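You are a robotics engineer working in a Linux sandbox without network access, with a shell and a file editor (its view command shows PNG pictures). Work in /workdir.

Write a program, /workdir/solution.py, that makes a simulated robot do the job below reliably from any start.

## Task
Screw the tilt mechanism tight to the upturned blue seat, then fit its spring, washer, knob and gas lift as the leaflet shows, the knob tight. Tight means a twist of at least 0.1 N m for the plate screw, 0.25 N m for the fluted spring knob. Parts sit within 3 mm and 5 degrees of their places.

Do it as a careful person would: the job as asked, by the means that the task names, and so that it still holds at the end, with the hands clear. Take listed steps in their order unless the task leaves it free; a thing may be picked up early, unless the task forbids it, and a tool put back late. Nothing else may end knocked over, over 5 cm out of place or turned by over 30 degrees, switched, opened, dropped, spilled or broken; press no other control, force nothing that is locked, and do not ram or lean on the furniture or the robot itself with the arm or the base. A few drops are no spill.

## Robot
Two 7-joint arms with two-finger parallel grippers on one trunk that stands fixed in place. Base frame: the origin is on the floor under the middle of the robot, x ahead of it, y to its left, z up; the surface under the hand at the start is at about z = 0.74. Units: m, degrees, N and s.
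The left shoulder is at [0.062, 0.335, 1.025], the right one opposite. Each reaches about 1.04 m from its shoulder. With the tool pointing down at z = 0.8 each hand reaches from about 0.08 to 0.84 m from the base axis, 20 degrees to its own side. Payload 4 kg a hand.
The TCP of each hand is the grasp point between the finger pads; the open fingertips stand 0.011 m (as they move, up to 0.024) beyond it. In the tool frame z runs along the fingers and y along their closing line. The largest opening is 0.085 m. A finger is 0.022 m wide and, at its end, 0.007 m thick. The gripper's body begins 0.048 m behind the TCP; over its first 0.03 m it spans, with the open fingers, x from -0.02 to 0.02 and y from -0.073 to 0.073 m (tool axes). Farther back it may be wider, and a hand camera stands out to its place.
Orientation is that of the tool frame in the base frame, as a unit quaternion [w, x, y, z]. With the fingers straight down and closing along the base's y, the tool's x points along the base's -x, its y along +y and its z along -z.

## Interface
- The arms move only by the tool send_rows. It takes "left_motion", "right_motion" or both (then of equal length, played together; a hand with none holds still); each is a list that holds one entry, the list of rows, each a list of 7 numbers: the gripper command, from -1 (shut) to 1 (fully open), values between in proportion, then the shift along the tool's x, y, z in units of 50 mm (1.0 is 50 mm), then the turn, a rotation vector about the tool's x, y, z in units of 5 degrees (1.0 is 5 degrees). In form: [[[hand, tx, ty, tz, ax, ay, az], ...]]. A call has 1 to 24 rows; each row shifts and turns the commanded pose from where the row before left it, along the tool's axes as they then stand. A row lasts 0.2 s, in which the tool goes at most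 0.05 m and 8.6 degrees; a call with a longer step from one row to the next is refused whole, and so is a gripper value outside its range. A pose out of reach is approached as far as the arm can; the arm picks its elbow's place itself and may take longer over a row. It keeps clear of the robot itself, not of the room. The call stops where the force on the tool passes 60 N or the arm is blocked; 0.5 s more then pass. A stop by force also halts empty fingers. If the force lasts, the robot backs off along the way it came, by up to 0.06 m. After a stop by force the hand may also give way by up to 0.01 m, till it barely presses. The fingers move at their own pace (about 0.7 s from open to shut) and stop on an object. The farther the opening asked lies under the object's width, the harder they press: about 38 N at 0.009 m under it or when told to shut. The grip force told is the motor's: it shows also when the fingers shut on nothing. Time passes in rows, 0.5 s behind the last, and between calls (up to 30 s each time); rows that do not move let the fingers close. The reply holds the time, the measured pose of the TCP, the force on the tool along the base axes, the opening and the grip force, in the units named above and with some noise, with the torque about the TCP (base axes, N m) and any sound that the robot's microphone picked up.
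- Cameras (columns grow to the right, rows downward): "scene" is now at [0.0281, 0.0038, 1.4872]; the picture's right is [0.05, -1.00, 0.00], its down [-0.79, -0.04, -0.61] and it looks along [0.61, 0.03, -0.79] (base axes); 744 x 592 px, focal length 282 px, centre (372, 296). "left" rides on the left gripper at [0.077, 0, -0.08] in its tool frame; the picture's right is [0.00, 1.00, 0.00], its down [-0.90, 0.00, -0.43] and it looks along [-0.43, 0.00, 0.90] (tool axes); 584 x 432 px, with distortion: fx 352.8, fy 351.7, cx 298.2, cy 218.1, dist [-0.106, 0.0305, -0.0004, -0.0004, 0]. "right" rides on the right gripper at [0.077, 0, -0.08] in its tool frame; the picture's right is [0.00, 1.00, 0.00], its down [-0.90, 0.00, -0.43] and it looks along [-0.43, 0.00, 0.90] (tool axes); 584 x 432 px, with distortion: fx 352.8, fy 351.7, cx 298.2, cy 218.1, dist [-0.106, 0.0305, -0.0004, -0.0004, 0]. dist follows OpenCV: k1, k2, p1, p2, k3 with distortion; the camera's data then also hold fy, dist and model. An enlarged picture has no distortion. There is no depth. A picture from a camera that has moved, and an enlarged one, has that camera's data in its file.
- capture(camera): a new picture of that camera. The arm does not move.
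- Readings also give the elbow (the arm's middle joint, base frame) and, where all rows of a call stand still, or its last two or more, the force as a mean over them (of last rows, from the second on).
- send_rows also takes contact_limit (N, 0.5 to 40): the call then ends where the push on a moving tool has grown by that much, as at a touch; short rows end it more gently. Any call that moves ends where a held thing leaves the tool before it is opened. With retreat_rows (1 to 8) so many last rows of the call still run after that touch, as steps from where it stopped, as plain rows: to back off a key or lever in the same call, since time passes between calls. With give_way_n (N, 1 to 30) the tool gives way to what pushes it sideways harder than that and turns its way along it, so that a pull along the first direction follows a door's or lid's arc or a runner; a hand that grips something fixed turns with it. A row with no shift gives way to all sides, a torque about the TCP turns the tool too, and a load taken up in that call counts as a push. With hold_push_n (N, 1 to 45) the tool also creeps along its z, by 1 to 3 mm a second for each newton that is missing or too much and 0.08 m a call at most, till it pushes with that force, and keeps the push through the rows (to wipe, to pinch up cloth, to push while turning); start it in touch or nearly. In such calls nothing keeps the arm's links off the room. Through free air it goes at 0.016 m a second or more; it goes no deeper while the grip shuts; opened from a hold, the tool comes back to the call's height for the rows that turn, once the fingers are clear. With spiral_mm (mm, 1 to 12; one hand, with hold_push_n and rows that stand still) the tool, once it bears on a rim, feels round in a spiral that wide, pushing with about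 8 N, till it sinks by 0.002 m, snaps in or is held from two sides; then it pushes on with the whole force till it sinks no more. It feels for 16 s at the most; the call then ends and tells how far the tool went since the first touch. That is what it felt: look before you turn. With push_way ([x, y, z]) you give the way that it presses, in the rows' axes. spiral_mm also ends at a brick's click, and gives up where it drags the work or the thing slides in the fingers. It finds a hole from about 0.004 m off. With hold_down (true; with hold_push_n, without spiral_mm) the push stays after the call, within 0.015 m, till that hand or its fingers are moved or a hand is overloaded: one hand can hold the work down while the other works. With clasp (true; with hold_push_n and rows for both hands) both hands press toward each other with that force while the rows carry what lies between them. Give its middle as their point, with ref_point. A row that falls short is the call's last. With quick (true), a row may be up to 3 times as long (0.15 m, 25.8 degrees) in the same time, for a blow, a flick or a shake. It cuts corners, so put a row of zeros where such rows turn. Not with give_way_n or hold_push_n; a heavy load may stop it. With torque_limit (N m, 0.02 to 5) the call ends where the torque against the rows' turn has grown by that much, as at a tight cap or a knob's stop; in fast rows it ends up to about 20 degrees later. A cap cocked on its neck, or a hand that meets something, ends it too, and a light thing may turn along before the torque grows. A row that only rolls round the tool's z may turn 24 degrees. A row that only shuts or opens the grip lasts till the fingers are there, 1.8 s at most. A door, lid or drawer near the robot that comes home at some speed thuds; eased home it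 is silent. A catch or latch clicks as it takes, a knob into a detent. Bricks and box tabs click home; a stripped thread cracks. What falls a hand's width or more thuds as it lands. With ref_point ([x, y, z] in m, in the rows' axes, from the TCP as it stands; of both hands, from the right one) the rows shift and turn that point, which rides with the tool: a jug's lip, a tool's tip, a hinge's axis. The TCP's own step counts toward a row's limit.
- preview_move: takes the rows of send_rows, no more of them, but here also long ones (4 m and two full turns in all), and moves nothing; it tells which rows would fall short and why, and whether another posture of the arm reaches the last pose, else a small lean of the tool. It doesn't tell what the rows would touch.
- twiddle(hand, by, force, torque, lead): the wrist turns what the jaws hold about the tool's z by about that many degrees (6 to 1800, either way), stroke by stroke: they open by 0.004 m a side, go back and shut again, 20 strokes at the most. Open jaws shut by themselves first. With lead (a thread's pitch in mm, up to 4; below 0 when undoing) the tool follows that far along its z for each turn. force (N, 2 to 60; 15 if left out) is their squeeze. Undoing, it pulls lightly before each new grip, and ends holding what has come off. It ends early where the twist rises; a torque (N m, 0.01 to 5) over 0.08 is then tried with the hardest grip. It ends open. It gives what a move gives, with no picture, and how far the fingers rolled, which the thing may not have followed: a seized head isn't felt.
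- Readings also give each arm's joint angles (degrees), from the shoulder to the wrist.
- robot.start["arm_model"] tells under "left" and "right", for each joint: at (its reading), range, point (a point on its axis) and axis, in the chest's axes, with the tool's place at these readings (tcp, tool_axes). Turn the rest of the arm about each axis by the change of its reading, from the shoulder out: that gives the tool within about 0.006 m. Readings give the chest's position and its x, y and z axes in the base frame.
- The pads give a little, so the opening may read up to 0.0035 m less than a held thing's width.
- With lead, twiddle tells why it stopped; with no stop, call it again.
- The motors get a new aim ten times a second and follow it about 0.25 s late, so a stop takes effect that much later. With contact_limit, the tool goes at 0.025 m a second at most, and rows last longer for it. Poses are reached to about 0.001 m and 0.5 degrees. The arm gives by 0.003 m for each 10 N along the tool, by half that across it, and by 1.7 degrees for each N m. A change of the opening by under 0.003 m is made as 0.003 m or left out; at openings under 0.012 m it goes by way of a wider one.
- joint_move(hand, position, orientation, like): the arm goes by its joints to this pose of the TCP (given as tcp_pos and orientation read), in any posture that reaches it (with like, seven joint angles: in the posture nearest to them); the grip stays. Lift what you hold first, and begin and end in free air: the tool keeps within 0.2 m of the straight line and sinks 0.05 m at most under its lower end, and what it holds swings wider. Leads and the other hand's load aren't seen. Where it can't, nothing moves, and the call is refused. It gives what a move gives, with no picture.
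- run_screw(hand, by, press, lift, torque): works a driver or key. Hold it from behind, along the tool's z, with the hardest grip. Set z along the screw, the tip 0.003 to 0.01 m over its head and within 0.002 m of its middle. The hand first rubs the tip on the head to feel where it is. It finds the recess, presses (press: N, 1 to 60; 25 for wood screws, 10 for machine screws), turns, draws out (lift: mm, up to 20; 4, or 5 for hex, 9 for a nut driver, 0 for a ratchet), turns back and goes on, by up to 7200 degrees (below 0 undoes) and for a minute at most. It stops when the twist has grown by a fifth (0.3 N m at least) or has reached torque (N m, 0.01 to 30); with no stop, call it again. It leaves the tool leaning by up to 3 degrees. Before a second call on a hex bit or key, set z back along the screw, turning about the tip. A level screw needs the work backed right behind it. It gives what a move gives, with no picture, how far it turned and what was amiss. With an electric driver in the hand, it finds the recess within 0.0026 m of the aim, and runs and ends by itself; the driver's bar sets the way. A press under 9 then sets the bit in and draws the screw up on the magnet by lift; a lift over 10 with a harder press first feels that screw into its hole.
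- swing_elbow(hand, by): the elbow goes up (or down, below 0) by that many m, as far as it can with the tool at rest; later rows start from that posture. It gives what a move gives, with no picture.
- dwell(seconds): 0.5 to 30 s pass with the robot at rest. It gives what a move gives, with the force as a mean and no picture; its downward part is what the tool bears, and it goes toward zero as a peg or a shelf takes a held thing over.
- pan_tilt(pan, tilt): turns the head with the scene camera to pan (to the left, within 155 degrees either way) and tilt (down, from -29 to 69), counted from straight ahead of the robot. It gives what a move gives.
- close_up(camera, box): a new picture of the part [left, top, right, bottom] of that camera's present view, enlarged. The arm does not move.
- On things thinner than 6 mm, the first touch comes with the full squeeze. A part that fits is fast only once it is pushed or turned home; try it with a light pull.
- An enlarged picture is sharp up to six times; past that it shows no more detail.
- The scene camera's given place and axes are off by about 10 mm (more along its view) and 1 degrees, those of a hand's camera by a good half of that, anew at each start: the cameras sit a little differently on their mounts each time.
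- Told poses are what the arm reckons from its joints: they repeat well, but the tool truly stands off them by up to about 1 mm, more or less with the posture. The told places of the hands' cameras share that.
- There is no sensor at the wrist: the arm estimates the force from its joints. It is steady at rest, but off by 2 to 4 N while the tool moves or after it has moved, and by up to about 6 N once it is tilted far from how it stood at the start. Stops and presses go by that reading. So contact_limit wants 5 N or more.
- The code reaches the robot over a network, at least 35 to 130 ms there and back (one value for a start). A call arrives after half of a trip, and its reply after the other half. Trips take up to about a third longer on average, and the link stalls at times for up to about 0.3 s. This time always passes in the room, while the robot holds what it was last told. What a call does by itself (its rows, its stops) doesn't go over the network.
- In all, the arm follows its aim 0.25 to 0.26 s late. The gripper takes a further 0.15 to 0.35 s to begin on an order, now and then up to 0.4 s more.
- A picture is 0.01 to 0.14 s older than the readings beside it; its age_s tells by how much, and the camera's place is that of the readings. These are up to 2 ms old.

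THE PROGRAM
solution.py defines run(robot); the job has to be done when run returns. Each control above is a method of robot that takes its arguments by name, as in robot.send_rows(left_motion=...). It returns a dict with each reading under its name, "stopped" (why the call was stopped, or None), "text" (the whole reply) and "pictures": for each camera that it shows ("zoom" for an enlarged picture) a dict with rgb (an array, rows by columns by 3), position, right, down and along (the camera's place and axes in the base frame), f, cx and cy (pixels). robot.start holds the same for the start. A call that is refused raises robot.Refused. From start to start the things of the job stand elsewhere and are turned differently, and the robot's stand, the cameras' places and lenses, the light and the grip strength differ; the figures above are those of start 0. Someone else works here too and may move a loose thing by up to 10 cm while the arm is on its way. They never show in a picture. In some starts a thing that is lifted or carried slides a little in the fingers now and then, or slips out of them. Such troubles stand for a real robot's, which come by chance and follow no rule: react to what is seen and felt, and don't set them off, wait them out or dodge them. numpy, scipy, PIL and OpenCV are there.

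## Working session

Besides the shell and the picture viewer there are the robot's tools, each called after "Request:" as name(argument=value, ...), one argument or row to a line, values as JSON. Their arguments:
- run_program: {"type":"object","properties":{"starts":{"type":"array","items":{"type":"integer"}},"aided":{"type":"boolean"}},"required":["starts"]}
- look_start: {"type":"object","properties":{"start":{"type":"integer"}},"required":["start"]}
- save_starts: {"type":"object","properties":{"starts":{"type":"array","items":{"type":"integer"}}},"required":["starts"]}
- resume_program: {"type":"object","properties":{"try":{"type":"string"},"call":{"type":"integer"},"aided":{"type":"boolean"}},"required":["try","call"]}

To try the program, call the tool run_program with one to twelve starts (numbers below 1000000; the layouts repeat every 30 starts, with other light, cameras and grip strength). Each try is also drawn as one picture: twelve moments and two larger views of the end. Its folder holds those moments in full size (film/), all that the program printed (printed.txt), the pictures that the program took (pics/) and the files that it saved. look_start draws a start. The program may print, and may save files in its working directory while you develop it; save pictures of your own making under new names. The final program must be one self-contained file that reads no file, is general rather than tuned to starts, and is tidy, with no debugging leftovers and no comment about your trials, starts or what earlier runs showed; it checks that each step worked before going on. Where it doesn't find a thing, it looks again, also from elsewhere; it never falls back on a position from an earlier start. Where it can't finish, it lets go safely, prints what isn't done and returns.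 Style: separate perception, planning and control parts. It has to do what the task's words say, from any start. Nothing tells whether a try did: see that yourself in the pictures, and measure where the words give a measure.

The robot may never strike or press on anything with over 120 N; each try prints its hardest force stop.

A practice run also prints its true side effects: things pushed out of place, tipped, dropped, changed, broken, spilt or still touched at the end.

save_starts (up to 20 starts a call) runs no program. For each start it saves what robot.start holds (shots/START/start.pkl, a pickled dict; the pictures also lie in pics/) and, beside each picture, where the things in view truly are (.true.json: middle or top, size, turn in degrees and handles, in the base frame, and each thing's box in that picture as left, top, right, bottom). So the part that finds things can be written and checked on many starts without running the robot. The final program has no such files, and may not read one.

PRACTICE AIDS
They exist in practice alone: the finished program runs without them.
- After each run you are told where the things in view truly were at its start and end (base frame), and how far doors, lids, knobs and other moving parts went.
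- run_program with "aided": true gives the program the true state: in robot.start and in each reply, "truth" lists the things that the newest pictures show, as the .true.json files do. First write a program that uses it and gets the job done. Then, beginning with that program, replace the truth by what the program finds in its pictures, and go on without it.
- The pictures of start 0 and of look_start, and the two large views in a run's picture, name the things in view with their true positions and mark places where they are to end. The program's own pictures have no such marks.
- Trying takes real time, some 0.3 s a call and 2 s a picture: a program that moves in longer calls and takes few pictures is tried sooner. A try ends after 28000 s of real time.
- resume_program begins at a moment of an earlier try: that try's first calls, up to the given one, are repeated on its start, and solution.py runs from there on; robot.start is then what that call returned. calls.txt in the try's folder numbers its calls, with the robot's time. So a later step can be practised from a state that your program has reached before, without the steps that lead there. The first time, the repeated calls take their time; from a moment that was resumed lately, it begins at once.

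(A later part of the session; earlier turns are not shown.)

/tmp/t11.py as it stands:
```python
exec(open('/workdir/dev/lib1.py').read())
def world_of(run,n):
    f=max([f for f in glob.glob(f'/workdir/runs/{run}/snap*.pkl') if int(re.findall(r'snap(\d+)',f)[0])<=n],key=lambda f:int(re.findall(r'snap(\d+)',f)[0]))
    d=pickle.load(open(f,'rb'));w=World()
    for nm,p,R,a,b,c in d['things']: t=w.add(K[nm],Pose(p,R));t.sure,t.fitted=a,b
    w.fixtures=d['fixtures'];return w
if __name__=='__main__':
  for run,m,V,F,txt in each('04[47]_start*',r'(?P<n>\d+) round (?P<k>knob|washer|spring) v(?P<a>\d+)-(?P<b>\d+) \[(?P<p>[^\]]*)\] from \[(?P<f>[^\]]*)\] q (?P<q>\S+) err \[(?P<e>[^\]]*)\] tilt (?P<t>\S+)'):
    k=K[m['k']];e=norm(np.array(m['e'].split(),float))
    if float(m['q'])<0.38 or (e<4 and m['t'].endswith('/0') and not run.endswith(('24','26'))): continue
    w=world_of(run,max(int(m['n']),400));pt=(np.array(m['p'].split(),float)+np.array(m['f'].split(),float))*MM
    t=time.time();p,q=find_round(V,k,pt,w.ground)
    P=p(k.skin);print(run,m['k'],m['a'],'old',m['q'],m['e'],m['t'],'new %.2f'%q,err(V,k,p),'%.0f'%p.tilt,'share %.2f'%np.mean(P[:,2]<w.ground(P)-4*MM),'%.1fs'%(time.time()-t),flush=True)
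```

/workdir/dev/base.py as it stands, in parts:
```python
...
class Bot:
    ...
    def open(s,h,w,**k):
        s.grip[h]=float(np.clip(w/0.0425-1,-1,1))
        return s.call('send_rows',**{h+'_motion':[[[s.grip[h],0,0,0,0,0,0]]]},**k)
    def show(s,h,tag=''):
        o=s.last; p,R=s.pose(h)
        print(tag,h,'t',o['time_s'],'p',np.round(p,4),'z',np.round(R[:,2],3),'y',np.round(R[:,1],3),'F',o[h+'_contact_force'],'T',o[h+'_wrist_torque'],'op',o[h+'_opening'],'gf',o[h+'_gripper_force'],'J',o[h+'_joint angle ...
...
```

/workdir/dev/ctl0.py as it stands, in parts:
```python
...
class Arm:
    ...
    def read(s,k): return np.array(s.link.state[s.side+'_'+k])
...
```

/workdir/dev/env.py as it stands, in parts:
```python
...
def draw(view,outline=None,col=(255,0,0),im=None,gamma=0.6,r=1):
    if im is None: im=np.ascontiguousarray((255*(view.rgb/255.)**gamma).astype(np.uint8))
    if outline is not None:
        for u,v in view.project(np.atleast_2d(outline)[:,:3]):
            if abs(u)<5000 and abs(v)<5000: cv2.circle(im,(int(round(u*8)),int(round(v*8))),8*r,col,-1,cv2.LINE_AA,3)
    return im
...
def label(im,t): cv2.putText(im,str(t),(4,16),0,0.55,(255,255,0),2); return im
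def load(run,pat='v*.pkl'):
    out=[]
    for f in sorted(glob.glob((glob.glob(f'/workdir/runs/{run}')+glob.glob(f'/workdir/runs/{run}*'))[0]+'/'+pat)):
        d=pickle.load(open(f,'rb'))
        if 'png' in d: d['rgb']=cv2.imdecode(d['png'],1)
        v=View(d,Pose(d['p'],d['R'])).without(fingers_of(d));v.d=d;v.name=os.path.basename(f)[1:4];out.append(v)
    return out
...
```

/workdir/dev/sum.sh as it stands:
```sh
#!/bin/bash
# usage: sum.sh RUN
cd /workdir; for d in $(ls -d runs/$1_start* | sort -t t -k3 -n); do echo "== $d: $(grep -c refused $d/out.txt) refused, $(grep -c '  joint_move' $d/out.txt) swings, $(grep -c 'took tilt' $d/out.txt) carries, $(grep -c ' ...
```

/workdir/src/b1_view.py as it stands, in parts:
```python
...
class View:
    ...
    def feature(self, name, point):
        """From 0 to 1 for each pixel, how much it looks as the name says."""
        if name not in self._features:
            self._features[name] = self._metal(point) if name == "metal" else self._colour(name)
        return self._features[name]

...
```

Request:
run_program(
  starts=[27,48,50,43,53,54,55,56,57,58,59,60],
  aided=true,
)

```text
start 27: the program ran to its end; ended at 1793 s after 1345 calls; force stops 0; side effects: none; picture: runs/048_start27/film.png
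truly, at the start (base frame, m): blue task seat middle [0.648, -0.037, 0.767], turned -90.0 degrees; small tilt mechanism middle [0.608, 0.296, 0.798], turned -90.0 degrees; tilt spring middle [0.568, -0.301, 0.77], turned -90.0 degrees; spring washer middle [0.568, -0.421, 0.762], turned -90.0 degrees; short gas lift middle [0.753, 0.243, 0.871], turned -90.0 degrees; plate screw middle [0.482, -0.477, 0.744], turned -90.0 degrees; plate screw middle [0.537, -0.467, 0.749], turned -125.0 degrees; plate screw middle [0.503, -0.383, 0.761], turned -90.0 degrees; plate screw middle [0.479, -0.257, 0.749], turned 93.0 degrees; fluted spring knob middle [0.633, -0.361, 0.771], turned -90.0 degrees; knob board middle [0.578, -0.361, 0.753], turned -90.0 degrees; electric cross screwdriver middle [0.756, -0.319, 0.899], turned -90.0 degrees; cross screwdriver middle [0.757, -0.405, 0.841], turned -90.0 degrees; way bar (green end pushed in: it drives in; red: o middle [0.752, -0.319, 0.848], slid to 0.005 (shut -0.005, open 0.005); electric cross screwdriver shaft middle [0.757, -0.319, 0.795], turned to -0.1 degrees (shut 0.0, open 360.0)
truly, at the end (base frame, m): blue task seat middle [0.647, -0.037, 0.767], turned -90.0 degrees; small tilt mechanism middle [0.687, -0.038, 0.844], turned -90.0 degrees; tilt spring middle [0.646, -0.09, 0.844], turned -120.0 degrees; spring washer middle [0.648, -0.091, 0.868], turned -121.0 degrees; short gas lift middle [0.647, -0.005, 0.945], turned -135.0 degrees; plate screw middle [0.598, 0.05, 0.79], turned 89.0 degrees; plate screw middle [0.575, -0.125, 0.79], turned 161.0 degrees; plate screw middle [0.698, 0.05, 0.79], turned 115.0 degrees; fluted spring knob middle [0.647, -0.09, 0.894], turned -103.0 degrees; knob board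 middle [0.578, -0.361, 0.753], turned -90.0 degrees
truly, parts that move: way bar (green end pushed in: it drives in; red: o slides from -5 (shut) to 5 (open) mm: 5 at the start, 5 to 5 on the way, 5 at the end; electric cross screwdriver shaft turns from 0 (shut) to 360 (open) degrees: -0.1 at the start, -7799.1 to -0.1 on the way, -7799.1 at the end
Mishap: the screw was missed.

start 48: the program ran to its end; ended at 1515 s after 1042 calls; force stops 0; side effects: none; picture: runs/048_start48/film.png
truly, at the start (base frame, m): blue task seat middle [0.648, 0.034, 0.767], turned -90.0 degrees; small tilt mechanism middle [0.608, 0.367, 0.798], turned -90.0 degrees; tilt spring middle [0.568, -0.231, 0.77], turned -90.0 degrees; spring washer middle [0.568, -0.351, 0.762], turned -90.0 degrees; short gas lift middle [0.753, 0.314, 0.871], turned -90.0 degrees; plate screw middle [0.457, -0.317, 0.744], turned -104.0 degrees; plate screw middle [0.526, -0.322, 0.753], turned -168.0 degrees; plate screw middle [0.617, -0.371, 0.753], turned -102.0 degrees; plate screw middle [0.547, -0.301, 0.753], turned -118.0 degrees; fluted spring knob middle [0.633, -0.291, 0.771], turned -90.0 degrees; electric cross screwdriver middle [0.764, -0.241, 0.899], turned -95.0 degrees; knob board middle [0.578, -0.291, 0.753], turned -90.0 degrees; way bar (green end pushed in: it drives in; red: o middle [0.76, -0.241, 0.848], slid to 0.005 (shut -0.005, open 0.005); cross screwdriver middle [0.758, -0.327, 0.841], turned -95.0 degrees; electric cross screwdriver shaft middle [0.765, -0.241, 0.795], turned to -0.1 degrees (shut 0.0, open 360.0); tool block middle [0.762, -0.283, 0.775], turned -95.0 degrees
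truly, at the end (base frame, m): blue task seat middle [0.647, 0.034, 0.767], turned -90.0 degrees; small tilt mechanism middle [0.687, 0.033, 0.844], turned -90.0 degrees; tilt spring middle [0.647, -0.021, 0.844], turned -45.0 degrees; spring washer middle [0.647, -0.02, 0.868], turned -98.0 degrees; short gas lift middle [0.647, 0.065, 0.945], turned -134.0 degrees; plate screw middle [0.575, -0.055, 0.79], turned 113.0 degrees; plate screw middle [0.598, 0.12, 0.79], turned 139.0 degrees; plate screw middle [0.698, 0.12, 0.79], turned 3.0 degrees; plate screw middle [0.719, -0.055, 0.79], turned -164.0 degrees; fluted spring knob middle [0.647, -0.02, 0.894], turned -144.0 degrees
truly, parts that move: way bar (green end pushed in: it drives in; red: o slides from -5 (shut) to 5 (open) mm: 5 at the start, 5 to 5 on the way, 5 at the end; electric cross screwdriver shaft turns from 0 (shut) to 360 (open) degrees: -0.1 at the start, -7804.3 to -0.1 on the way, -7804.3 at the end

start 50: the program ran to its end; ended at 1556 s after 1116 calls; force stops 0; side effects: none; picture: runs/048_start50/film.png
truly, at the start (base frame, m): blue task seat middle [0.648, -0.037, 0.767], turned -90.0 degrees; small tilt mechanism middle [0.608, 0.296, 0.798], turned -90.0 degrees; tilt spring middle [0.568, -0.301, 0.77], turned -90.0 degrees; spring washer middle [0.568, -0.421, 0.762], turned -90.0 degrees; short gas lift middle [0.753, 0.243, 0.871], turned -90.0 degrees; plate screw middle [0.525, -0.32, 0.753], turned 107.0 degrees; plate screw middle [0.602, -0.474, 0.752], turned -99.0 degrees; plate screw middle [0.645, -0.451, 0.753], turned -47.0 degrees; plate screw middle [0.514, -0.474, 0.752], turned -4.0 degrees; fluted spring knob middle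 [0.633, -0.361, 0.771], turned -90.0 degrees; knob board middle [0.578, -0.361, 0.753], turned -90.0 degrees; electric cross screwdriver middle [0.754, -0.33, 0.899], turned -88.0 degrees; mechanism board middle [0.638, 0.298, 0.764], turned -90.0 degrees; cross screwdriver middle [0.758, -0.416, 0.841], turned -88.0 degrees; way bar (green end pushed in: it drives in; red: o middle [0.75, -0.33, 0.848], slid to 0.005 (shut -0.005, open 0.005)
truly, at the end (base frame, m): blue task seat middle [0.648, -0.038, 0.767], turned -90.0 degrees; small tilt mechanism middle [0.688, -0.039, 0.844], turned -91.0 degrees; tilt spring middle [0.647, -0.091, 0.844], turned -106.0 degrees; spring washer middle [0.647, -0.092, 0.868], turned -91.0 degrees; short gas lift middle [0.648, -0.007, 0.945], turned -135.0 degrees; plate screw middle [0.597, 0.048, 0.79], turned 84.0 degrees; plate screw middle [0.576, -0.127, 0.79], turned 138.0 degrees; plate screw middle [0.697, 0.049, 0.79], turned -22.0 degrees; fluted spring knob middle [0.647, -0.092, 0.894], turned -116.0 degrees; knob board middle [0.577, -0.361, 0.753], turned -90.0 degrees
truly, parts that move: way bar (green end pushed in: it drives in; red: o slides from -5 (shut) to 5 (open) mm: 5 at the start, 5 to 5 on the way, 5 at the end; electric cross screwdriver shaft turns from 0 (shut) to 360 (open) degrees: -0.1 at the start, -7663.2 to -0.1 on the way, -7663.2 at the end

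start 43: the program ran to its end; ended at 1839 s after 1359 calls; force stops 0; side effects: none; picture: runs/048_start43/film.png
truly, at the start (base frame, m): blue task seat middle [0.648, 0.105, 0.767], turned -90.0 degrees; small tilt mechanism middle [0.621, 0.444, 0.798], turned -87.0 degrees; tilt spring middle [0.472, -0.321, 0.765], turned 142.0 degrees; spring washer middle [0.571, -0.275, 0.762], turned -88.0 degrees; short gas lift middle [0.769, 0.399, 0.871], turned -87.0 degrees; plate screw middle [0.48, -0.195, 0.753], turned -146.0 degrees; plate screw middle [0.473, -0.173, 0.749], turned -165.0 degrees; plate screw middle [0.531, -0.242, 0.753], turned -129.0 degrees; plate screw middle [0.527, -0.18, 0.753], turned 75.0 degrees; fluted spring knob middle [0.634, -0.213, 0.771], turned -88.0 degrees; knob board middle [0.579, -0.215, 0.753], turned -88.0 degrees; electric cross screwdriver middle [0.753, -0.182, 0.899], turned -88.0 degrees; way bar (green end pushed in: it drives in; red: o middle [0.749, -0.182, 0.848], slid to 0.005 (shut -0.005, open 0.005); cross screwdriver middle [0.757, -0.267, 0.841], turned -88.0 degrees; electric cross screwdriver shaft middle [0.754, -0.181, 0.795], turned to -0.1 degrees (shut 0.0, open 360.0); tool block middle [0.756, -0.224, 0.775], turned -88.0 degrees
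truly, at the end (base frame, m): blue task seat middle [0.648, 0.104, 0.767], turned -90.0 degrees; small tilt mechanism middle [0.688, 0.104, 0.844], turned -90.0 degrees; tilt spring middle [0.647, 0.051, 0.844], turned -58.0 degrees; spring washer middle [0.647, 0.051, 0.868], turned -74.0 degrees; short gas lift middle [0.648, 0.135, 0.945], turned -41.0 degrees; plate screw middle [0.72, 0.016, 0.79], turned 171.0 degrees; plate screw middle [0.598, 0.191, 0.79], turned 138.0 degrees; plate screw middle [0.698, 0.191, 0.79], turned -6.0 degrees; plate screw middle [0.576, 0.016, 0.79], turned 95.0 degrees; fluted spring knob middle [0.648, 0.051, 0.894], turned -44.0 degrees
truly, parts that move: way bar (green end pushed in: it drives in; red: o slides from -5 (shut) to 5 (open) mm: 5 at the start, 5 to 5 on the way, 5 at the end; electric cross screwdriver shaft turns from 0 (shut) to 360 (open) degrees: -0.1 at the start, -7731 to -0.1 on the way, -7731 at the end
Mishap: the right arm was stopped: stopped in row 2 (right hand): the held thing left the tool; the commanded pose is now the measured one.

start 53: the program ran to its end; ended at 1561 s after 1152 calls; force stops 0; side effects: none; picture: runs/048_start53/film.png
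truly, at the start (base frame, m): blue task seat middle [0.718, 0.105, 0.767], turned -90.0 degrees; small tilt mechanism middle [0.677, 0.445, 0.798], turned -92.0 degrees; tilt spring middle [0.638, -0.16, 0.77], turned -90.0 degrees; spring washer middle [0.638, -0.28, 0.762], turned -90.0 degrees; short gas lift middle [0.82, 0.386, 0.871], turned -92.0 degrees; plate screw middle [0.596, -0.218, 0.753], turned 146.0 degrees; plate screw middle [0.543, -0.23, 0.744], turned 143.0 degrees; plate screw middle [0.739, -0.338, 0.744], turned -64.0 degrees; plate screw middle [0.658, -0.328, 0.749], turned -108.0 degrees; fluted spring knob middle [0.703, -0.22, 0.771], turned -90.0 degrees
truly, at the end (base frame, m): blue task seat middle [0.718, 0.105, 0.767], turned -90.0 degrees; small tilt mechanism middle [0.758, 0.104, 0.844], turned -90.0 degrees; tilt spring middle [0.718, 0.051, 0.844], turned -90.0 degrees; spring washer middle [0.719, 0.052, 0.868], turned -47.0 degrees; short gas lift middle [0.718, 0.136, 0.945], turned -136.0 degrees; plate screw middle [0.79, 0.016, 0.79], turned 157.0 degrees; plate screw middle [0.668, 0.191, 0.79], turned 160.0 degrees; plate screw middle [0.768, 0.191, 0.79], turned -116.0 degrees; plate screw middle [0.646, 0.016, 0.79], turned 137.0 degrees; fluted spring knob middle [0.718, 0.051, 0.894], turned -84.0 degrees
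truly, parts that move: way bar (green end pushed in: it drives in; red: o slides from -5 (shut) to 5 (open) mm: 5 at the start, 5 to 5 on the way, 5 at the end; electric cross screwdriver shaft turns from 0 (shut) to 360 (open) degrees: -0.1 at the start, -7707.1 to -0.1 on the way, -7707.1 at the end
Mishap: no way was found to take the screw.
Mishap: no way was found to take the screw.

start 54: the program ran to its end; ended at 1726 s after 1353 calls; force stops 0; side effects: none; picture: runs/048_start54/film.png
truly, at the start (base frame, m): blue task seat middle [0.718, 0.105, 0.767], turned -90.0 degrees; small tilt mechanism middle [0.679, 0.438, 0.798], turned -90.0 degrees; tilt spring middle [0.638, -0.16, 0.77], turned -90.0 degrees; spring washer middle [0.638, -0.28, 0.762], turned -90.0 degrees; short gas lift middle [0.824, 0.385, 0.871], turned -90.0 degrees; plate screw middle [0.617, -0.344, 0.744], turned -37.0 degrees; plate screw middle [0.553, -0.254, 0.753], turned -141.0 degrees; plate screw middle [0.538, -0.283, 0.744], turned -178.0 degrees; plate screw middle [0.726, -0.282, 0.753], turned 65.0 degrees; fluted spring knob middle [0.703, -0.22, 0.771], turned -90.0 degrees
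truly, at the end (base frame, m): blue task seat middle [0.718, 0.105, 0.767], turned -90.0 degrees; small tilt mechanism middle [0.758, 0.104, 0.844], turned -90.0 degrees; tilt spring middle [0.717, 0.052, 0.844], turned -90.0 degrees; spring washer middle [0.718, 0.052, 0.868], turned -75.0 degrees; short gas lift middle [0.718, 0.137, 0.945], turned -136.0 degrees; plate screw middle [0.646, 0.017, 0.79], turned 6.0 degrees; plate screw middle [0.668, 0.192, 0.79], turned 41.0 degrees; plate screw middle [0.79, 0.017, 0.79], turned 152.0 degrees; plate screw middle [0.768, 0.192, 0.79], turned 19.0 degrees; fluted spring knob middle [0.718, 0.051, 0.894], turned -88.0 degrees
truly, parts that move: way bar (green end pushed in: it drives in; red: o slides from -5 (shut) to 5 (open) mm: 5 at the start, 5 to 5 on the way, 5 at the end; electric cross screwdriver shaft turns from 0 (shut) to 360 (open) degrees: -0.1 at the start, -13585.8 to -0.1 on the way, -13585.8 at the end
Mishap: the place is out of reach.
Mishap: the screw was missed.
Mishap: the right arm was stopped: stopped in row 8 (right hand): the held thing left the tool; the commanded pose is now the measured one.

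start 55: the program ran to its end; ended at 4102 s after 3622 calls; force stops 0; side effects: none; picture: runs/048_start55/film.png
truly, at the start (base frame, m): blue task seat middle [0.648, 0.105, 0.767], turned -90.0 degrees; small tilt mechanism middle [0.608, 0.438, 0.798], turned -90.0 degrees; tilt spring middle [0.568, -0.16, 0.77], turned -90.0 degrees; spring washer middle [0.568, -0.28, 0.762], turned -90.0 degrees; short gas lift middle [0.753, 0.385, 0.871], turned -90.0 degrees; plate screw middle [0.599, -0.335, 0.744], turned -129.0 degrees; plate screw middle [0.548, -0.219, 0.753], turned 169.0 degrees; plate screw middle [0.519, -0.327, 0.744], turned -62.0 degrees; plate screw middle [0.501, -0.152, 0.761], turned 0.0 degrees; fluted spring knob middle [0.633, -0.22, 0.771], turned -90.0 degrees; knob board middle [0.578, -0.22, 0.753], turned -90.0 degrees; electric cross screwdriver middle [0.766, -0.172, 0.899], turned -89.0 degrees; cross screwdriver middle [0.768, -0.258, 0.841], turned -89.0 degrees; way bar (green end pushed in: it drives in; red: o middle [0.761, -0.172, 0.848], slid to 0.005 (shut -0.005, open 0.005)
truly, at the end (base frame, m): blue task seat middle [0.647, 0.105, 0.767], turned -90.0 degrees; small tilt mechanism middle [0.688, 0.105, 0.844], turned -90.0 degrees; tilt spring middle [0.568, -0.16, 0.77], turned -90.0 degrees; spring washer middle [0.568, -0.28, 0.762], turned -90.0 degrees; short gas lift middle [0.753, 0.385, 0.871], turned -90.0 degrees; plate screw middle [0.576, 0.017, 0.795], turned 134.0 degrees; plate screw middle [0.697, 0.192, 0.795], turned 151.0 degrees; plate screw middle [0.72, 0.017, 0.795], turned -144.0 degrees; plate screw middle [0.54, -0.157, 0.753], turned 128.0 degrees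; fluted spring knob middle [0.633, -0.22, 0.771], turned -90.0 degrees; knob board middle [0.578, -0.22, 0.753], turned -90.0 degrees; way bar (green end pushed in: it drives in; red: o middle [0.761, -0.172, 0.848], slid to 0.005 (shut -0.005, open 0.005); electric cross screwdriver middle [0.766, -0.172, 0.899], turned -89.0 degrees; tool block middle [0.767, -0.215, 0.775], turned -89.0 degrees; cross screwdriver middle [0.768, -0.258, 0.841], turned -89.0 degrees; seat leaflet middle [0.953, 0.105, 0.873], turned -90.0 degrees
truly, parts that move: way bar (green end pushed in: it drives in; red: o slides from -5 (shut) to 5 (open) mm: 5 at the start, 5 to 5 on the way, 5 at the end; electric cross screwdriver shaft turns from 0 (shut) to 360 (open) degrees: -0.1 at the start, -0.1 to -0.1 on the way, -0.1 at the end
Mishap: the left arm fell short by 2 mm.
Mishap: the mechanism has slid.
Mishap: the right arm was stopped: stopped in row 2 (right hand): the held thing left the tool; the commanded pose is now the measured one.
Mishap: no screw was found.
Mishap: no way was found to take the screw.
Mishap: no screw was found.
Mishap: no screw was found.
Mishap: no screw was found.
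Mishap: no screw was found.

start 56: the program ran to its end; ended at 1993 s after 1416 calls; force stops 0; side effects: none; picture: runs/048_start56/film.png
truly, at the start (base frame, m): blue task seat middle [0.683, -0.072, 0.767], turned -90.0 degrees; small tilt mechanism middle [0.639, 0.266, 0.798], turned -92.0 degrees; tilt spring middle [0.601, -0.329, 0.77], turned -88.0 degrees; spring washer middle [0.606, -0.449, 0.762], turned -88.0 degrees; short gas lift middle [0.782, 0.207, 0.871], turned -92.0 degrees; plate screw middle [0.501, -0.311, 0.744], turned -163.0 degrees; plate screw middle [0.66, -0.48, 0.753], turned -108.0 degrees; plate screw middle [0.54, -0.414, 0.761], turned -88.0 degrees; plate screw middle [0.51, -0.503, 0.744], turned -132.0 degrees; fluted spring knob middle [0.669, -0.387, 0.771], turned -88.0 degrees
truly, at the end (base frame, m): blue task seat middle [0.683, -0.072, 0.767], turned -90.0 degrees; small tilt mechanism middle [0.723, -0.073, 0.844], turned -90.0 degrees; tilt spring middle [0.683, -0.126, 0.844], turned -103.0 degrees; spring washer middle [0.682, -0.126, 0.868], turned -88.0 degrees; short gas lift middle [0.683, -0.041, 0.945], turned -122.0 degrees; plate screw middle [0.633, 0.014, 0.79], turned 59.0 degrees; plate screw middle [0.733, 0.014, 0.79], turned 81.0 degrees; plate screw middle [0.611, -0.161, 0.79], turned -166.0 degrees; fluted spring knob middle [0.683, -0.126, 0.894], turned -99.0 degrees
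truly, parts that move: way bar (green end pushed in: it drives in; red: o slides from -5 (shut) to 5 (open) mm: 5 at the start, 5 to 5 on the way, 5 at the end; electric cross screwdriver shaft turns from 0 (shut) to 360 (open) degrees: -0.1 at the start, -21937.5 to -0.1 on the way, -21937.5 at the end
Mishap: the screw was missed.
Mishap: the washer is not where it was.

start 57: the program ran to its end; ended at 1563 s after 1156 calls; force stops 0; side effects: none; picture: runs/048_start57/film.png
truly, at the start (base frame, m): blue task seat middle [0.648, -0.037, 0.767], turned -90.0 degrees; small tilt mechanism middle [0.608, 0.296, 0.798], turned -90.0 degrees; tilt spring middle [0.568, -0.301, 0.77], turned -90.0 degrees; spring washer middle [0.568, -0.421, 0.762], turned -90.0 degrees; short gas lift middle [0.753, 0.243, 0.871], turned -90.0 degrees; plate screw middle [0.482, -0.477, 0.744], turned -90.0 degrees; plate screw middle [0.537, -0.467, 0.749], turned -125.0 degrees; plate screw middle [0.503, -0.383, 0.761], turned -90.0 degrees; plate screw middle [0.479, -0.257, 0.749], turned 93.0 degrees; fluted spring knob middle [0.633, -0.361, 0.771], turned -90.0 degrees; electric cross screwdriver middle [0.756, -0.319, 0.899], turned -90.0 degrees; knob board middle [0.578, -0.361, 0.753], turned -90.0 degrees; way bar (green end pushed in: it drives in; red: o middle [0.752, -0.319, 0.848], slid to 0.005 (shut -0.005, open 0.005); cross screwdriver middle [0.757, -0.405, 0.841], turned -90.0 degrees; electric cross screwdriver shaft middle [0.757, -0.319, 0.795], turned to -0.1 degrees (shut 0.0, open 360.0); tool block middle [0.757, -0.361, 0.775], turned -90.0 degrees
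truly, at the end (base frame, m): blue task seat middle [0.648, -0.036, 0.767], turned -90.0 degrees; small tilt mechanism middle [0.688, -0.036, 0.844], turned -90.0 degrees; tilt spring middle [0.648, -0.089, 0.844], turned -74.0 degrees; spring washer middle [0.648, -0.089, 0.868], turned -94.0 degrees; short gas lift middle [0.648, -0.004, 0.945], turned -135.0 degrees; plate screw middle [0.598, 0.05, 0.79], turned 50.0 degrees; plate screw middle [0.576, -0.125, 0.79], turned -164.0 degrees; plate screw middle [0.698, 0.05, 0.79], turned 69.0 degrees; fluted spring knob middle [0.648, -0.089, 0.894], turned -115.0 degrees; knob board middle [0.578, -0.361, 0.753], turned -90.0 degrees
truly, parts that move: way bar (green end pushed in: it drives in; red: o slides from -5 (shut) to 5 (open) mm: 5 at the start, 5 to 5 on the way, 5 at the end; electric cross screwdriver shaft turns from 0 (shut) to 360 (open) degrees: -0.1 at the start, -7715.8 to -0.1 on the way, -7715.8 at the end
Mishap: the knob is not where it was.

start 58: the program ran to its end; ended at 2139 s after 1555 calls; force stops 0; side effects: none; picture: runs/048_start58/film.png
truly, at the start (base frame, m): blue task seat middle [0.648, 0.105, 0.767], turned -90.0 degrees; small tilt mechanism middle [0.608, 0.438, 0.798], turned -90.0 degrees; tilt spring middle [0.596, -0.367, 0.757], turned -175.0 degrees; spring washer middle [0.568, -0.28, 0.762], turned -90.0 degrees; short gas lift middle [0.753, 0.385, 0.871], turned -90.0 degrees; plate screw middle [0.481, -0.125, 0.752], turned -179.0 degrees; plate screw middle [0.521, -0.332, 0.752], turned -117.0 degrees; plate screw middle [0.529, -0.172, 0.753], turned -95.0 degrees; plate screw middle [0.55, -0.192, 0.753],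 turned -175.0 degrees; fluted spring knob middle [0.633, -0.22, 0.771], turned -90.0 degrees; electric cross screwdriver middle [0.767, -0.164, 0.899], turned -98.0 degrees; knob board middle [0.578, -0.22, 0.753], turned -90.0 degrees
truly, at the end (base frame, m): blue task seat middle [0.648, 0.104, 0.767], turned -90.0 degrees; small tilt mechanism middle [0.688, 0.103, 0.844], turned -90.0 degrees; tilt spring middle [0.647, 0.051, 0.844], turned 168.0 degrees; spring washer middle [0.647, 0.05, 0.868], turned 150.0 degrees; short gas lift middle [0.648, 0.135, 0.945], turned -44.0 degrees; plate screw middle [0.72, 0.016, 0.79], turned 152.0 degrees; plate screw middle [0.598, 0.191, 0.79], turned 109.0 degrees; plate screw middle [0.698, 0.191, 0.79], turned -174.0 degrees; plate screw middle [0.576, 0.016, 0.79], turned 103.0 degrees; fluted spring knob middle [0.647, 0.05, 0.894], turned -48.0 degrees
truly, parts that move: way bar (green end pushed in: it drives in; red: o slides from -5 (shut) to 5 (open) mm: 5 at the start, 5 to 5 on the way, 5 at the end; electric cross screwdriver shaft turns from 0 (shut) to 360 (open) degrees: -0.1 at the start, -14904.1 to -0.1 on the way, -14904.1 at the end
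Mishap: the spring is not where it was.
Mishap: the spring does not go in.

start 59: the program ran to its end; ended at 1678 s after 1208 calls; force stops 0; side effects: none; picture: runs/048_start59/film.png
truly, at the start (base frame, m): blue task seat middle [0.648, 0.105, 0.767], turned -90.0 degrees; small tilt mechanism middle [0.608, 0.438, 0.798], turned -90.0 degrees; tilt spring middle [0.565, -0.154, 0.77], turned -88.0 degrees; spring washer middle [0.569, -0.273, 0.762], turned -88.0 degrees; short gas lift middle [0.753, 0.385, 0.871], turned -90.0 degrees; plate screw middle [0.472, -0.282, 0.749], turned -159.0 degrees; plate screw middle [0.472, -0.173, 0.75], turned -156.0 degrees; plate screw middle [0.631, -0.296, 0.753], turned -49.0 degrees; plate screw middle [0.456, -0.228, 0.744], turned 12.0 degrees; fluted spring knob middle [0.632, -0.212, 0.771], turned -88.0 degrees; knob board middle [0.577, -0.213, 0.753], turned -88.0 degrees; electric cross screwdriver middle [0.756, -0.178, 0.899], turned -90.0 degrees; cross screwdriver middle [0.757, -0.264, 0.841], turned -90.0 degrees; way bar (green end pushed in: it drives in; red: o middle [0.752, -0.178, 0.848], slid to 0.005 (shut -0.005, open 0.005)
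truly, at the end (base frame, m): blue task seat middle [0.647, 0.105, 0.767], turned -90.0 degrees; small tilt mechanism middle [0.687, 0.104, 0.844], turned -90.0 degrees; tilt spring middle [0.647, 0.052, 0.844], turned -88.0 degrees; spring washer middle [0.647, 0.051, 0.868], turned -179.0 degrees; short gas lift middle [0.647, 0.136, 0.945], turned -44.0 degrees; plate screw middle [0.597, 0.192, 0.79], turned 175.0 degrees; plate screw middle [0.697, 0.192, 0.79], turned 95.0 degrees; plate screw middle [0.575, 0.017, 0.79], turned -179.0 degrees; fluted spring knob middle [0.647, 0.051, 0.894], turned -70.0 degrees
truly, parts that move: way bar (green end pushed in: it drives in; red: o slides from -5 (shut) to 5 (open) mm: 5 at the start, 5 to 5 on the way, 5 at the end; electric cross screwdriver shaft turns from 0 (shut) to 360 (open) degrees: -0.1 at the start, -7791.3 to -0.1 on the way, -7791.3 at the end

start 60: the program ran to its end; ended at 1465 s after 1087 calls; force stops 0; side effects: none; picture: runs/048_start60/film.png
truly, at the start (base frame, m): blue task seat middle [0.648, -0.037, 0.767], turned -90.0 degrees; small tilt mechanism middle [0.608, 0.296, 0.798], turned -90.0 degrees; tilt spring middle [0.568, -0.301, 0.77], turned -90.0 degrees; spring washer middle [0.568, -0.421, 0.762], turned -90.0 degrees; short gas lift middle [0.753, 0.243, 0.871], turned -90.0 degrees; plate screw middle [0.473, -0.363, 0.75], turned 166.0 degrees; plate screw middle [0.515, -0.475, 0.744], turned 64.0 degrees; plate screw middle [0.549, -0.475, 0.744], turned -102.0 degrees; plate screw middle [0.469, -0.454, 0.744], turned -148.0 degrees; fluted spring knob middle [0.633, -0.361, 0.771], turned -90.0 degrees; mechanism board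 middle [0.638, 0.298, 0.764], turned -90.0 degrees
truly, at the end (base frame, m): blue task seat middle [0.648, -0.036, 0.767], turned -90.0 degrees; small tilt mechanism middle [0.688, -0.037, 0.844], turned -90.0 degrees; tilt spring middle [0.648, -0.09, 0.844], turned -135.0 degrees; spring washer middle [0.648, -0.089, 0.868], turned -81.0 degrees; short gas lift middle [0.648, -0.004, 0.945], turned -135.0 degrees; plate screw middle [0.698, 0.05, 0.79], turned 141.0 degrees; plate screw middle [0.576, -0.125, 0.79], turned 136.0 degrees; plate screw middle [0.598, 0.05, 0.79], turned 141.0 degrees; fluted spring knob middle [0.648, -0.09, 0.894], turned -107.0 degrees; knob board middle [0.577, -0.362, 0.753], turned -90.0 degrees
truly, parts that move: way bar (green end pushed in: it drives in; red: o slides from -5 (shut) to 5 (open) mm: 5 at the start, 5 to 5 on the way, 5 at the end; electric cross screwdriver shaft turns from 0 (shut) to 360 (open) degrees: -0.1 at the start, -7711.7 to -0.1 on the way, -7711.7 at the end
Mishap: the place is out of reach.
```

```bash
cd /workdir; dev/sum.sh 048 4
```

```text
== runs/048_start27: 0 refused, 18 swings, 2 carries, 55 false looks, drives TTTT, taps T1 T1 F1 T1 T1 T2 T2 T1 F1 T2 T2 
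782 ## Mishap: the screw was missed. t=900
1341 ## Done: fitting the gas lift. t=1782
== runs/048_start43: 1 refused, 22 swings, 5 carries, 13 false looks, drives TTTT, taps T1 T1 T1 T1 T2 T2 T2 F1 T2 T2 
556    send_rows stopped in row 2 (right hand): the held thing left the tool; the commanded pose is now the measured one []
556 ## Mishap: the right arm was stopped: stopped in row 2 (right hand): the held thing left the tool; the commanded pose is now t
1356 ## Done: fitting the gas lift. t=1831
== runs/048_start48: 5 refused, 24 swings, 2 carries, 11 false looks, drives TTTT, taps T1 T1 T1 T1 T1 T1 T2 T2 T2 
1038 ## Done: fitting the gas lift. t=1505
== runs/048_start50: 4 refused, 24 swings, 2 carries, 0 false looks, drives TTTT, taps T1 T1 T1 F1 T4 T2 T2 T2 F1 T2 T2 
533   reseat (upright) rise 0.0
1113   joint_move left [-27  16  -6  78  -2  78  21]
== runs/048_start53: 0 refused, 17 swings, 2 carries, 8 false looks, drives TTTT, taps T1 T1 T1 T1 T1 T2 T2 T2 T2 
548 ## Mishap: no way was found to take the screw. t=658
571 ## Mishap: no way was found to take the screw. t=687
1148 ## Done: fitting the gas lift. t=1552
== runs/048_start54: 0 refused, 13 swings, 3 carries, 24 false looks, drives TTFTT, taps T1 T1 T1 T1 T2 T2 T2 T2 T2 
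694 ## Mishap: the place is out of reach. t=783
727 ## Mishap: the screw was missed. t=825
772    send_rows stopped in row 8 (right hand): the held thing left the tool; the commanded pose is now the measured one []
772 ## Mishap: the right arm was stopped: stopped in row 8 (right hand): the held thing left the tool; the commanded pose is now t
1349 ## Done: fitting the gas lift. t=1717
== runs/048_start55: 0 refused, 51 swings, 10 carries, 382 false looks, drives , taps F1 F7 T1 T1 T1 
201 ## Mishap: the left arm fell short by 2 mm. t=253
706 ## Mishap: the mechanism has slid. t=782
1138    send_rows stopped in row 2 (right hand): the held thing left the tool; the commanded pose is now the measured one []
1138 ## Mishap: the right arm was stopped: stopped in row 2 (right hand): the held thing left the tool; the commanded pose is now 
3622 ## Mishap: no screw was found. t=4102
== runs/048_start56: 28 refused, 103 swings, 2 carries, 7 false looks, drives FFTTTT, taps T1 T1 T1 F1 T2 T2 T1 T1 T2 T2 T2 
360 ## Mishap: the screw was missed. t=429
1129 ## Mishap: the washer is not where it was. t=1470
1413   joint_move left [-25  15  -3  78  -3  78  22]
== runs/048_start57: 2 refused, 16 swings, 3 carries, 9 false looks, drives TTTT, taps T1 F1 T1 T1 T1 T2 T2 T2 T2 F1 T2 
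885 ## Mishap: the knob is not where it was. t=1088
1152 ## Done: fitting the gas lift. t=1552
== runs/048_start58: 1 refused, 16 swings, 5 carries, 3 false looks, drives FTTTT, taps T1 F1 T1 T1 T1 T2 F1 F7 F7 F19 T1 T2 T2 T2 
485   reseat (upright) rise 0.0
940 ## Mishap: the spring is not where it was. t=1192
1208 ## Mishap: the spring does not go in. t=1529
1551 ## Done: fitting the gas lift. t=2129
== runs/048_start59: 3 refused, 23 swings, 3 carries, 10 false looks, drives TTTT, taps T1 T1 T1 T1 T2 F2 T14 T2 T2 T2 
1204 ## Done: fitting the gas lift. t=1669
== runs/048_start60: 4 refused, 14 swings, 1 carries, 8 false looks, drives TTTT, taps T1 T1 T1 T1 T2 T1 T2 F1 T10 T2 
402 ## Mishap: the place is out of reach. t=456
433   reseat (upright) rise 0.0
1083 ## Done: fitting the gas lift. t=1455
```

```bash
cd /workdir; n=$(grep -n "left the tool" runs/048_start55/out.txt | head -1 | cut -d: -f1); sed -n "$((n-6)),$((n+30))p" runs/048_start55/out.txt | cut -c1-160; echo ...; grep -n "##" runs/048_start55/out.txt | cut -c1-100; grep "round screw" runs/048_start55/out.txt | awk -F'[][]' '{split($6,e," "); if (e[1]^2+e[2]^2<400) print}' | tail -12 | cut -c1-160
```

```text
1112 round screw v220-222 [421.2 -356.1 749.0] from [5.2 -8.3 -11.9] q 0.00 err [-97.8 -29.1 5.0] tilt 13/81
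1121 round screw v223-225 [494.6 -49.7 787.0] from [8.4 8.2 12.4] q 0.00 err [-45.4 107.3 34.0] tilt 82/81
1121 round screw v223-225 [486.9 -47.8 782.5] from [7.7 -1.8 4.5] q 0.00 err [-53.1 109.2 29.5] tilt 103/81
1121 plan right screw [598.3 -334.5 742.9] rest cost 1.0 -6 -6 w [6.0]
1127  near pick v226-226 [0.2 0.4 -0.4] q 0.58
1134  took screw op [4.7] off [0.5 0.7 -0.4] F [-0.9 -2.   0.1]
1138    send_rows stopped in row 2 (right hand): the held thing left the tool; the commanded pose is now the measured one []
1138 ## Mishap: the right arm was stopped: stopped in row 2 (right hand): the held thing left the tool; the commanded pose is now the measured one. t=1293
1148  flat v227-228 [0.1 0.0 0.0] -0.00 q 0.75
1162 round screw v229-231 [594.2 -343.3 756.0] from [4.9 9.0 -10.5] q 0.00 err [-0.8 6.7 12.0] tilt 65/82
1162 round screw v229-231 [594.2 -349.1 743.6] from [0.0 5.8 12.3] q 0.44 err [-0.8 0.9 -0.4] tilt 81/82
1162 plan right screw [594.2 -349.1 743.6] final cost 3.3 -46 35 w [11.0]
1167   joint_move right [-22  19 -28  92  56  48 -73]
1171  near pick v232-232 [1.0 1.9 -0.1] q 0.45
1178  took screw op [10.7] off [-0.2 -0.6 -0.0] F [ 2.9 -2.6  0.2]
1188  near find_hole v233-234 [-0.3 0.7 -0.0] q 0.62
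1189  held screw v235-235 foot [0.1 0.1 0.1] turn 0.5 q 0.59 err [-0.9 0.1 -0.5] tilt 0/0
1196   insert True taps 1  -7.8 foot-mouth [0.1 0.2 -7.8]
1206  near find_hole v236-237 [-0.5 0.4 0.0] q 0.85
1206  near screw_height v236-237 [-0.9 -0.4 0.1] q 0.75
1206 screw 3 [-11.9] askew [0.9]
1206 plan right screw [547.5 -218.3 751.3] rest cost 1.1 -8 -6 w [11.0]
1211   joint_move right [  21   14   11   79    2   94 -142]
1215  near pick v238-238 [0.7 -0.1 1.2] q 0.57
1221  took screw op [10.5] off [0.1 -0.1 0.0] F [-0.4 -1.3 -0.5]
1231   set down, lowerings 1
1240 round screw v239-241 [532.1 -378.3 743.9] from [-0.3 -0.1 1.6] q 0.47 err [-0.9 0.7 -0.1] tilt 81/81
1240 plan left screw [532.1 -378.3 743.9] final cost 3.1 -56 25 w [11.0]
1244   joint_move left [ 35  22 -30  97  76  25 -78]
1248  near pick v242-242 [2.1 1.7 -0.0] q 0.44
1253  took screw op [10.5] off [0.1 0.4 0.0] F [-1.4  0.7 -1.1]
1259   joint_move left [ -3  16 -17  82  27  71 116]
1265  near find_hole v243-244 [0.5 0.1 0.0] q 0.51
1266  held screw v245-245 foot [-0.3 0.1 -0.3] turn 0.3 q 0.62 err [-0.1 0.3 1.1] tilt 1/1
1272   lower to [787.6] foot [698.1 192.6 788.0] F [ 0.  -0.2 -0.4]
1272   insert True taps 1  -8.2 foot-mouth [0.7 0.0 -10.1]
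1283  near find_hole v246-247 [1.9 2.0 -0.0] q 0.71
...
8:60 ## Done: finding the parts. t=74
29:201 ## Mishap: the left arm fell short by 2 mm. t=253
59:426 ## Done: putting the mechanism on the seat. t=521
84:616 ## Done: finding the small parts. t=681
96:706 ## Mishap: the mechanism has slid. t=782
165:1138 ## Mishap: the right arm was stopped: stopped in row 2 (right hand): the held thing left th
469:2764 ## Mishap: no screw was found. t=3234
488:2927 ## Mishap: no way was found to take the screw. t=3372
591:3602 ## Mishap: no screw was found. t=4084
593:3608 ## Mishap: no screw was found. t=4092
595:3615 ## Mishap: no screw was found. t=4097
597:3622 ## Mishap: no screw was found. t=4102
542 round screw v79-81 [501.9 -153.0 762.6] from [1.3 6.1 0.1] q 0.23 err [0.9 -1.0 1.6] tilt 27/15
542 round screw v79-81 [502.2 -152.9 761.6] from [-0.3 -0.1 1.0] q 0.25 err [1.2 -0.9 0.6] tilt 26/15
1162 round screw v229-231 [594.2 -343.3 756.0] from [4.9 9.0 -10.5] q 0.00 err [-0.8 6.7 12.0] tilt 65/82
1162 round screw v229-231 [594.2 -349.1 743.6] from [0.0 5.8 12.3] q 0.44 err [-0.8 0.9 -0.4] tilt 81/82
1240 round screw v239-241 [532.1 -378.3 743.9] from [-0.3 -0.1 1.6] q 0.47 err [-0.9 0.7 -0.1] tilt 81/81
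1318 round screw v249-251 [652.4 -363.4 743.3] from [0.1 -0.6 2.2] q 0.48 err [-0.6 0.6 -0.7] tilt 81/81
1444 round screw v293-295 [539.4 -157.0 751.7] from [3.1 2.0 1.8] q 0.13 err [-0.6 0.0 -1.3] tilt 57/81
2927 round screw v780-782 [539.5 -156.6 751.1] from [6.0 6.6 2.4] q 0.31 err [-0.5 0.4 -1.9] tilt 59/81
2927 round screw v780-782 [538.8 -157.2 751.8] from [0.7 0.6 -0.7] q 0.18 err [-1.2 -0.2 -1.2] tilt 81/81
2948 round screw v785-787 [538.9 -156.6 751.3] from [0.6 0.1 2.7] q 0.17 err [-1.1 0.4 -1.7] tilt 67/81
3100 round screw v846-848 [539.1 -156.9 749.7] from [6.4 6.4 3.8] q 0.16 err [-0.9 0.1 -3.3] tilt 69/81
3100 round screw v846-848 [539.1 -156.9 749.6] from [0.0 -0.0 0.0] q 0.16 err [-0.9 0.1 -3.4] tilt 68/81
```

```bash
cd /workdir; sed -n 60,100p runs/048_start55/out.txt | cut -c1-140; cat > /tmp/t14.py <<'E'
__name__='x';exec(open('/tmp/t11.py').read())
ims=[]
for a in (79,293,780,846):
    V=[load('048_start55','v%03d.pkl'%i)[0] for i in range(a,a+3)]
    ims+=[label(draw(v,gamma=0.8),v.name) for v in V[:2]]+[np.uint8(255*np.clip(V[0].feature('metal',np.array([.54,-.157,.753])),0,1))]
show(ims,3,420)
E
python3 /tmp/t14.py; grep -n "def feature" -A42 src/b1_view.py
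```

```text
445 round knob v42-44 [631.6 -219.2 769.8] from [11.7 -8.6 0.9] q 0.65 err [-1.4 0.8 -1.2] tilt 0/0
445 round knob v42-44 [631.6 -219.2 769.8] from [-0.0 -0.0 -0.0] q 0.65 err [-1.4 0.8 -1.2] tilt 0/0
454 round washer v45-47 [566.9 -279.7 761.3] from [-4.6 3.8 -0.1] q 0.82 err [-1.1 0.3 -0.7] tilt 1/0
462 round screw v48-50 [598.3 -334.5 742.9] from [-3.0 10.6 2.1] q 0.50 err [-0.7 0.5 -1.1] tilt 81/81
462 round screw v48-50 [598.2 -334.5 742.9] from [0.0 0.0 -0.1] q 0.50 err [-0.8 0.5 -1.1] tilt 81/81
470 round screw v51-53 [569.4 -149.3 753.1] from [7.9 8.5 0.4] q 0.00 err [68.4 2.7 -7.9] tilt 176/15
470 round screw v51-53 [563.3 -155.3 755.5] from [6.1 5.9 -2.5] q 0.00 err [62.3 -3.3 -5.5] tilt 98/15
478 round screw v54-56 [560.8 -272.4 761.6] from [-7.5 2.6 -8.1] q 0.00 err [12.8 -53.4 8.6] tilt 124/81
478 round screw v54-56 [567.9 -270.7 760.8] from [-7.1 -1.7 0.8] q 0.00 err [19.9 -51.7 7.8] tilt 123/81
486 round screw v57-59 [572.3 -296.4 764.3] from [-7.0 -3.5 -10.8] q 0.00 err [-26.7 38.6 20.3] tilt 111/81
486 round screw v57-59 [569.4 -288.1 761.9] from [2.9 -8.3 2.4] q 0.00 err [-29.6 46.9 17.9] tilt 102/81
495 round screw v60-62 [545.2 -287.6 746.1] from [8.1 -6.2 7.4] q 0.00 err [26.2 39.4 2.1] tilt 35/81
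495 round screw v60-62 [540.0 -285.6 736.0] from [5.2 -2.1 10.1] q 0.00 err [21.0 41.4 -8.0] tilt 114/81
504 round screw v63-65 [518.5 -326.2 743.8] from [4.7 2.4 1.2] q 0.47 err [-0.5 0.8 -0.2] tilt 81/81
512 round screw v66-68 [547.5 -218.3 751.3] from [5.7 5.5 2.2] q 0.29 err [-0.5 0.7 -1.7] tilt 83/81
520 round screw v69-71 [563.3 -167.3 761.5] from [-4.1 -3.5 -8.0] q 0.00 err [15.3 51.7 8.5] tilt 86/81
520 round screw v69-71 [561.0 -159.8 760.0] from [2.3 -7.5 1.4] q 0.00 err [60.0 -7.8 -1.0] tilt 99/15
528 round screw v72-74 [501.6 -197.1 749.0] from [0.7 -0.7 13.7] q 0.00 err [0.6 -45.1 -12.0] tilt 177/15
528 round screw v72-74 [501.7 -197.2 748.9] from [-0.2 0.1 0.1] q 0.00 err [0.7 -45.2 -12.1] tilt 178/15
542 round screw v79-81 [501.9 -153.0 762.6] from [1.3 6.1 0.1] q 0.23 err [0.9 -1.0 1.6] tilt 27/15
542 round screw v79-81 [502.2 -152.9 761.6] from [-0.3 -0.1 1.0] q 0.25 err [1.2 -0.9 0.6] tilt 26/15
574   joint_move right [ -8  25 -63  82  31  63 -22]
616 round spring v118-120 [566.9 -159.4 769.8] from [1.4 -3.4 7.9] q 0.76 err [-1.1 0.6 -0.2] tilt 0/0
616 round spring v118-120 [566.8 -159.4 769.8] from [0.0 -0.0 0.0] q 0.76 err [-1.2 0.6 -0.2] tilt 0/0
616 ## Done: finding the small parts. t=681
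616 plan right screw [502.2 -152.9 761.6] final cost 0.7 -11 15 w [11.0]
622  near pick v121-121 [-1.2 0.7 -0.0] q 0.47
629  took screw op [10.7] off [-0.2 -0.2 -0.0] F [-0.7 -0.5  0.7]
638  near find_hole v122-123 [-0.3 0.5 -0.0] q 0.70
639  held screw v124-124 foot [0.7 4.1 0.4] turn 11.3 q 0.51 err [-0.7 -0.1 0.1] tilt 12/12
645   insert False taps 1  -3.1 foot-mouth [1.1 1.1 12.1]
651  near find_hole v125-126 [0.1 -7.2 0.0] q 0.46
652  held screw v127-127 foot [-2.1 -7.7 -0.3] turn 20.3 q 0.51 err [-0.9 0.8 -0.2] tilt 9/11
687   insert False taps 7  -2.8 -2.6 -2.8 -2.8 -2.5 -2.6 -2.8 foot-mouth [1.0 -1.4 12.0]
699  flat v128-129 [-2.4 5.6 0.0] -1.63 q 0.29
706 level tilt mechanism v130-131 [601.3 24.9 794.7] -10.6 q 0.26 err [-78.4 6.5 -0.4] tilt 0/0
706 ## Mishap: the mechanism has slid. t=782
719   set down, lowerings 1
728 level tilt mechanism v132-133 [686.9 35.4 794.4] -37.1 q 0.74 err [-0.2 0.3 -0.7] tilt 0/0
735 level tilt mechanism v134-135 [686.9 35.7 794.4] -37.1 q 0.70 err [-0.2 0.6 -0.7] tilt 0/0
741  flat v136-137 [-0.4 -0.3 0.0] -0.10 q 0.65
100:    def feature(self, name, point):
101-        """From 0 to 1 for each pixel, how much it looks as the name says."""
102-        if name not in self._features:
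103-            self._features[name] = self._metal(point) if name == "metal" else self._colour(name)
104-        return self._features[name]
105-
106-    def of_feature(self, name, point):
107-        """The same view with one feature for a picture."""
108-        view = copy.copy(self)
109-        view.tone, view._slopes = np.dstack([0.3 * self.feature(name, point)] * 3), {}
110-        return view
111-
112-    def _colour(self, name):
113-        light, blue, green = cv2.split(cv2.GaussianBlur(self.tone, (0, 0), 1.0))
114-        shade = np.percentile(light, 90) - light
115-        neutral = ramp(np.abs(blue), 0.45, 0.25)
116-        return {"blue": ramp(blue, 0.45, 0.7), "brown": ramp(blue, -0.15, -0.75),
117-                "red": ramp(green, -0.2, -0.4), "grey": neutral * ramp(shade, 0.3, 0.6),
118-                "black": neutral * ramp(shade, 0.7, 1.3),
119-                "white": 0.5 + 0.5 * np.tanh((blue - shade + 0.2) / 0.4)}[name]
120-
121-    def _metal(self, point):
122-        """Patches that are crowded with crisp detail, as threads and coils are."""
123-        detail = cv2.GaussianBlur(self.tone, (0, 0), 1.0) - cv2.GaussianBlur(self.tone, (0, 0), 2.2)
124-        power = sum(cv2.Sobel(detail, cv2.CV_32F, dx, 1 - dx) ** 2 for dx in (0, 1))
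125-        crisp = np.sqrt((power[..., 0] + 0.5 * power[..., 1]) * np.exp(self.tone[..., 0]))
126-        crisp = cv2.GaussianBlur(crisp, (0, 0), 0.8)
127-        gap, core = (disc(self.pixels(size * MM, point)) for size in (0.4, 1.5))
128-        masks = []
129-        for threshold in np.median(crisp) * np.array([2.1, 2.6, 3.2, 4.0]):
130-            mask = cv2.morphologyEx(np.uint8(crisp > threshold), cv2.MORPH_CLOSE, gap)
131-            mask = cv2.morphologyEx(np.uint8(ndimage.binary_fill_holes(mask)), cv2.MORPH_OPEN, core)
132-            masks.append(cv2.erode(mask, disc(3)))
133-        return np.mean(masks, 0, np.float32)
134-
135-
136-# An outline is an array with a row for each sample of a model's edges: its place, the edge's
137-# direction, and the way toward the lighter side (zeros where either side may be lighter).
138-
139-def edges(points, tangents, lighter=(0, 0, 0)):
140-    return np.hstack(np.broadcast_arrays(points, tangents, np.asarray(lighter, float)))
141-
142-
```

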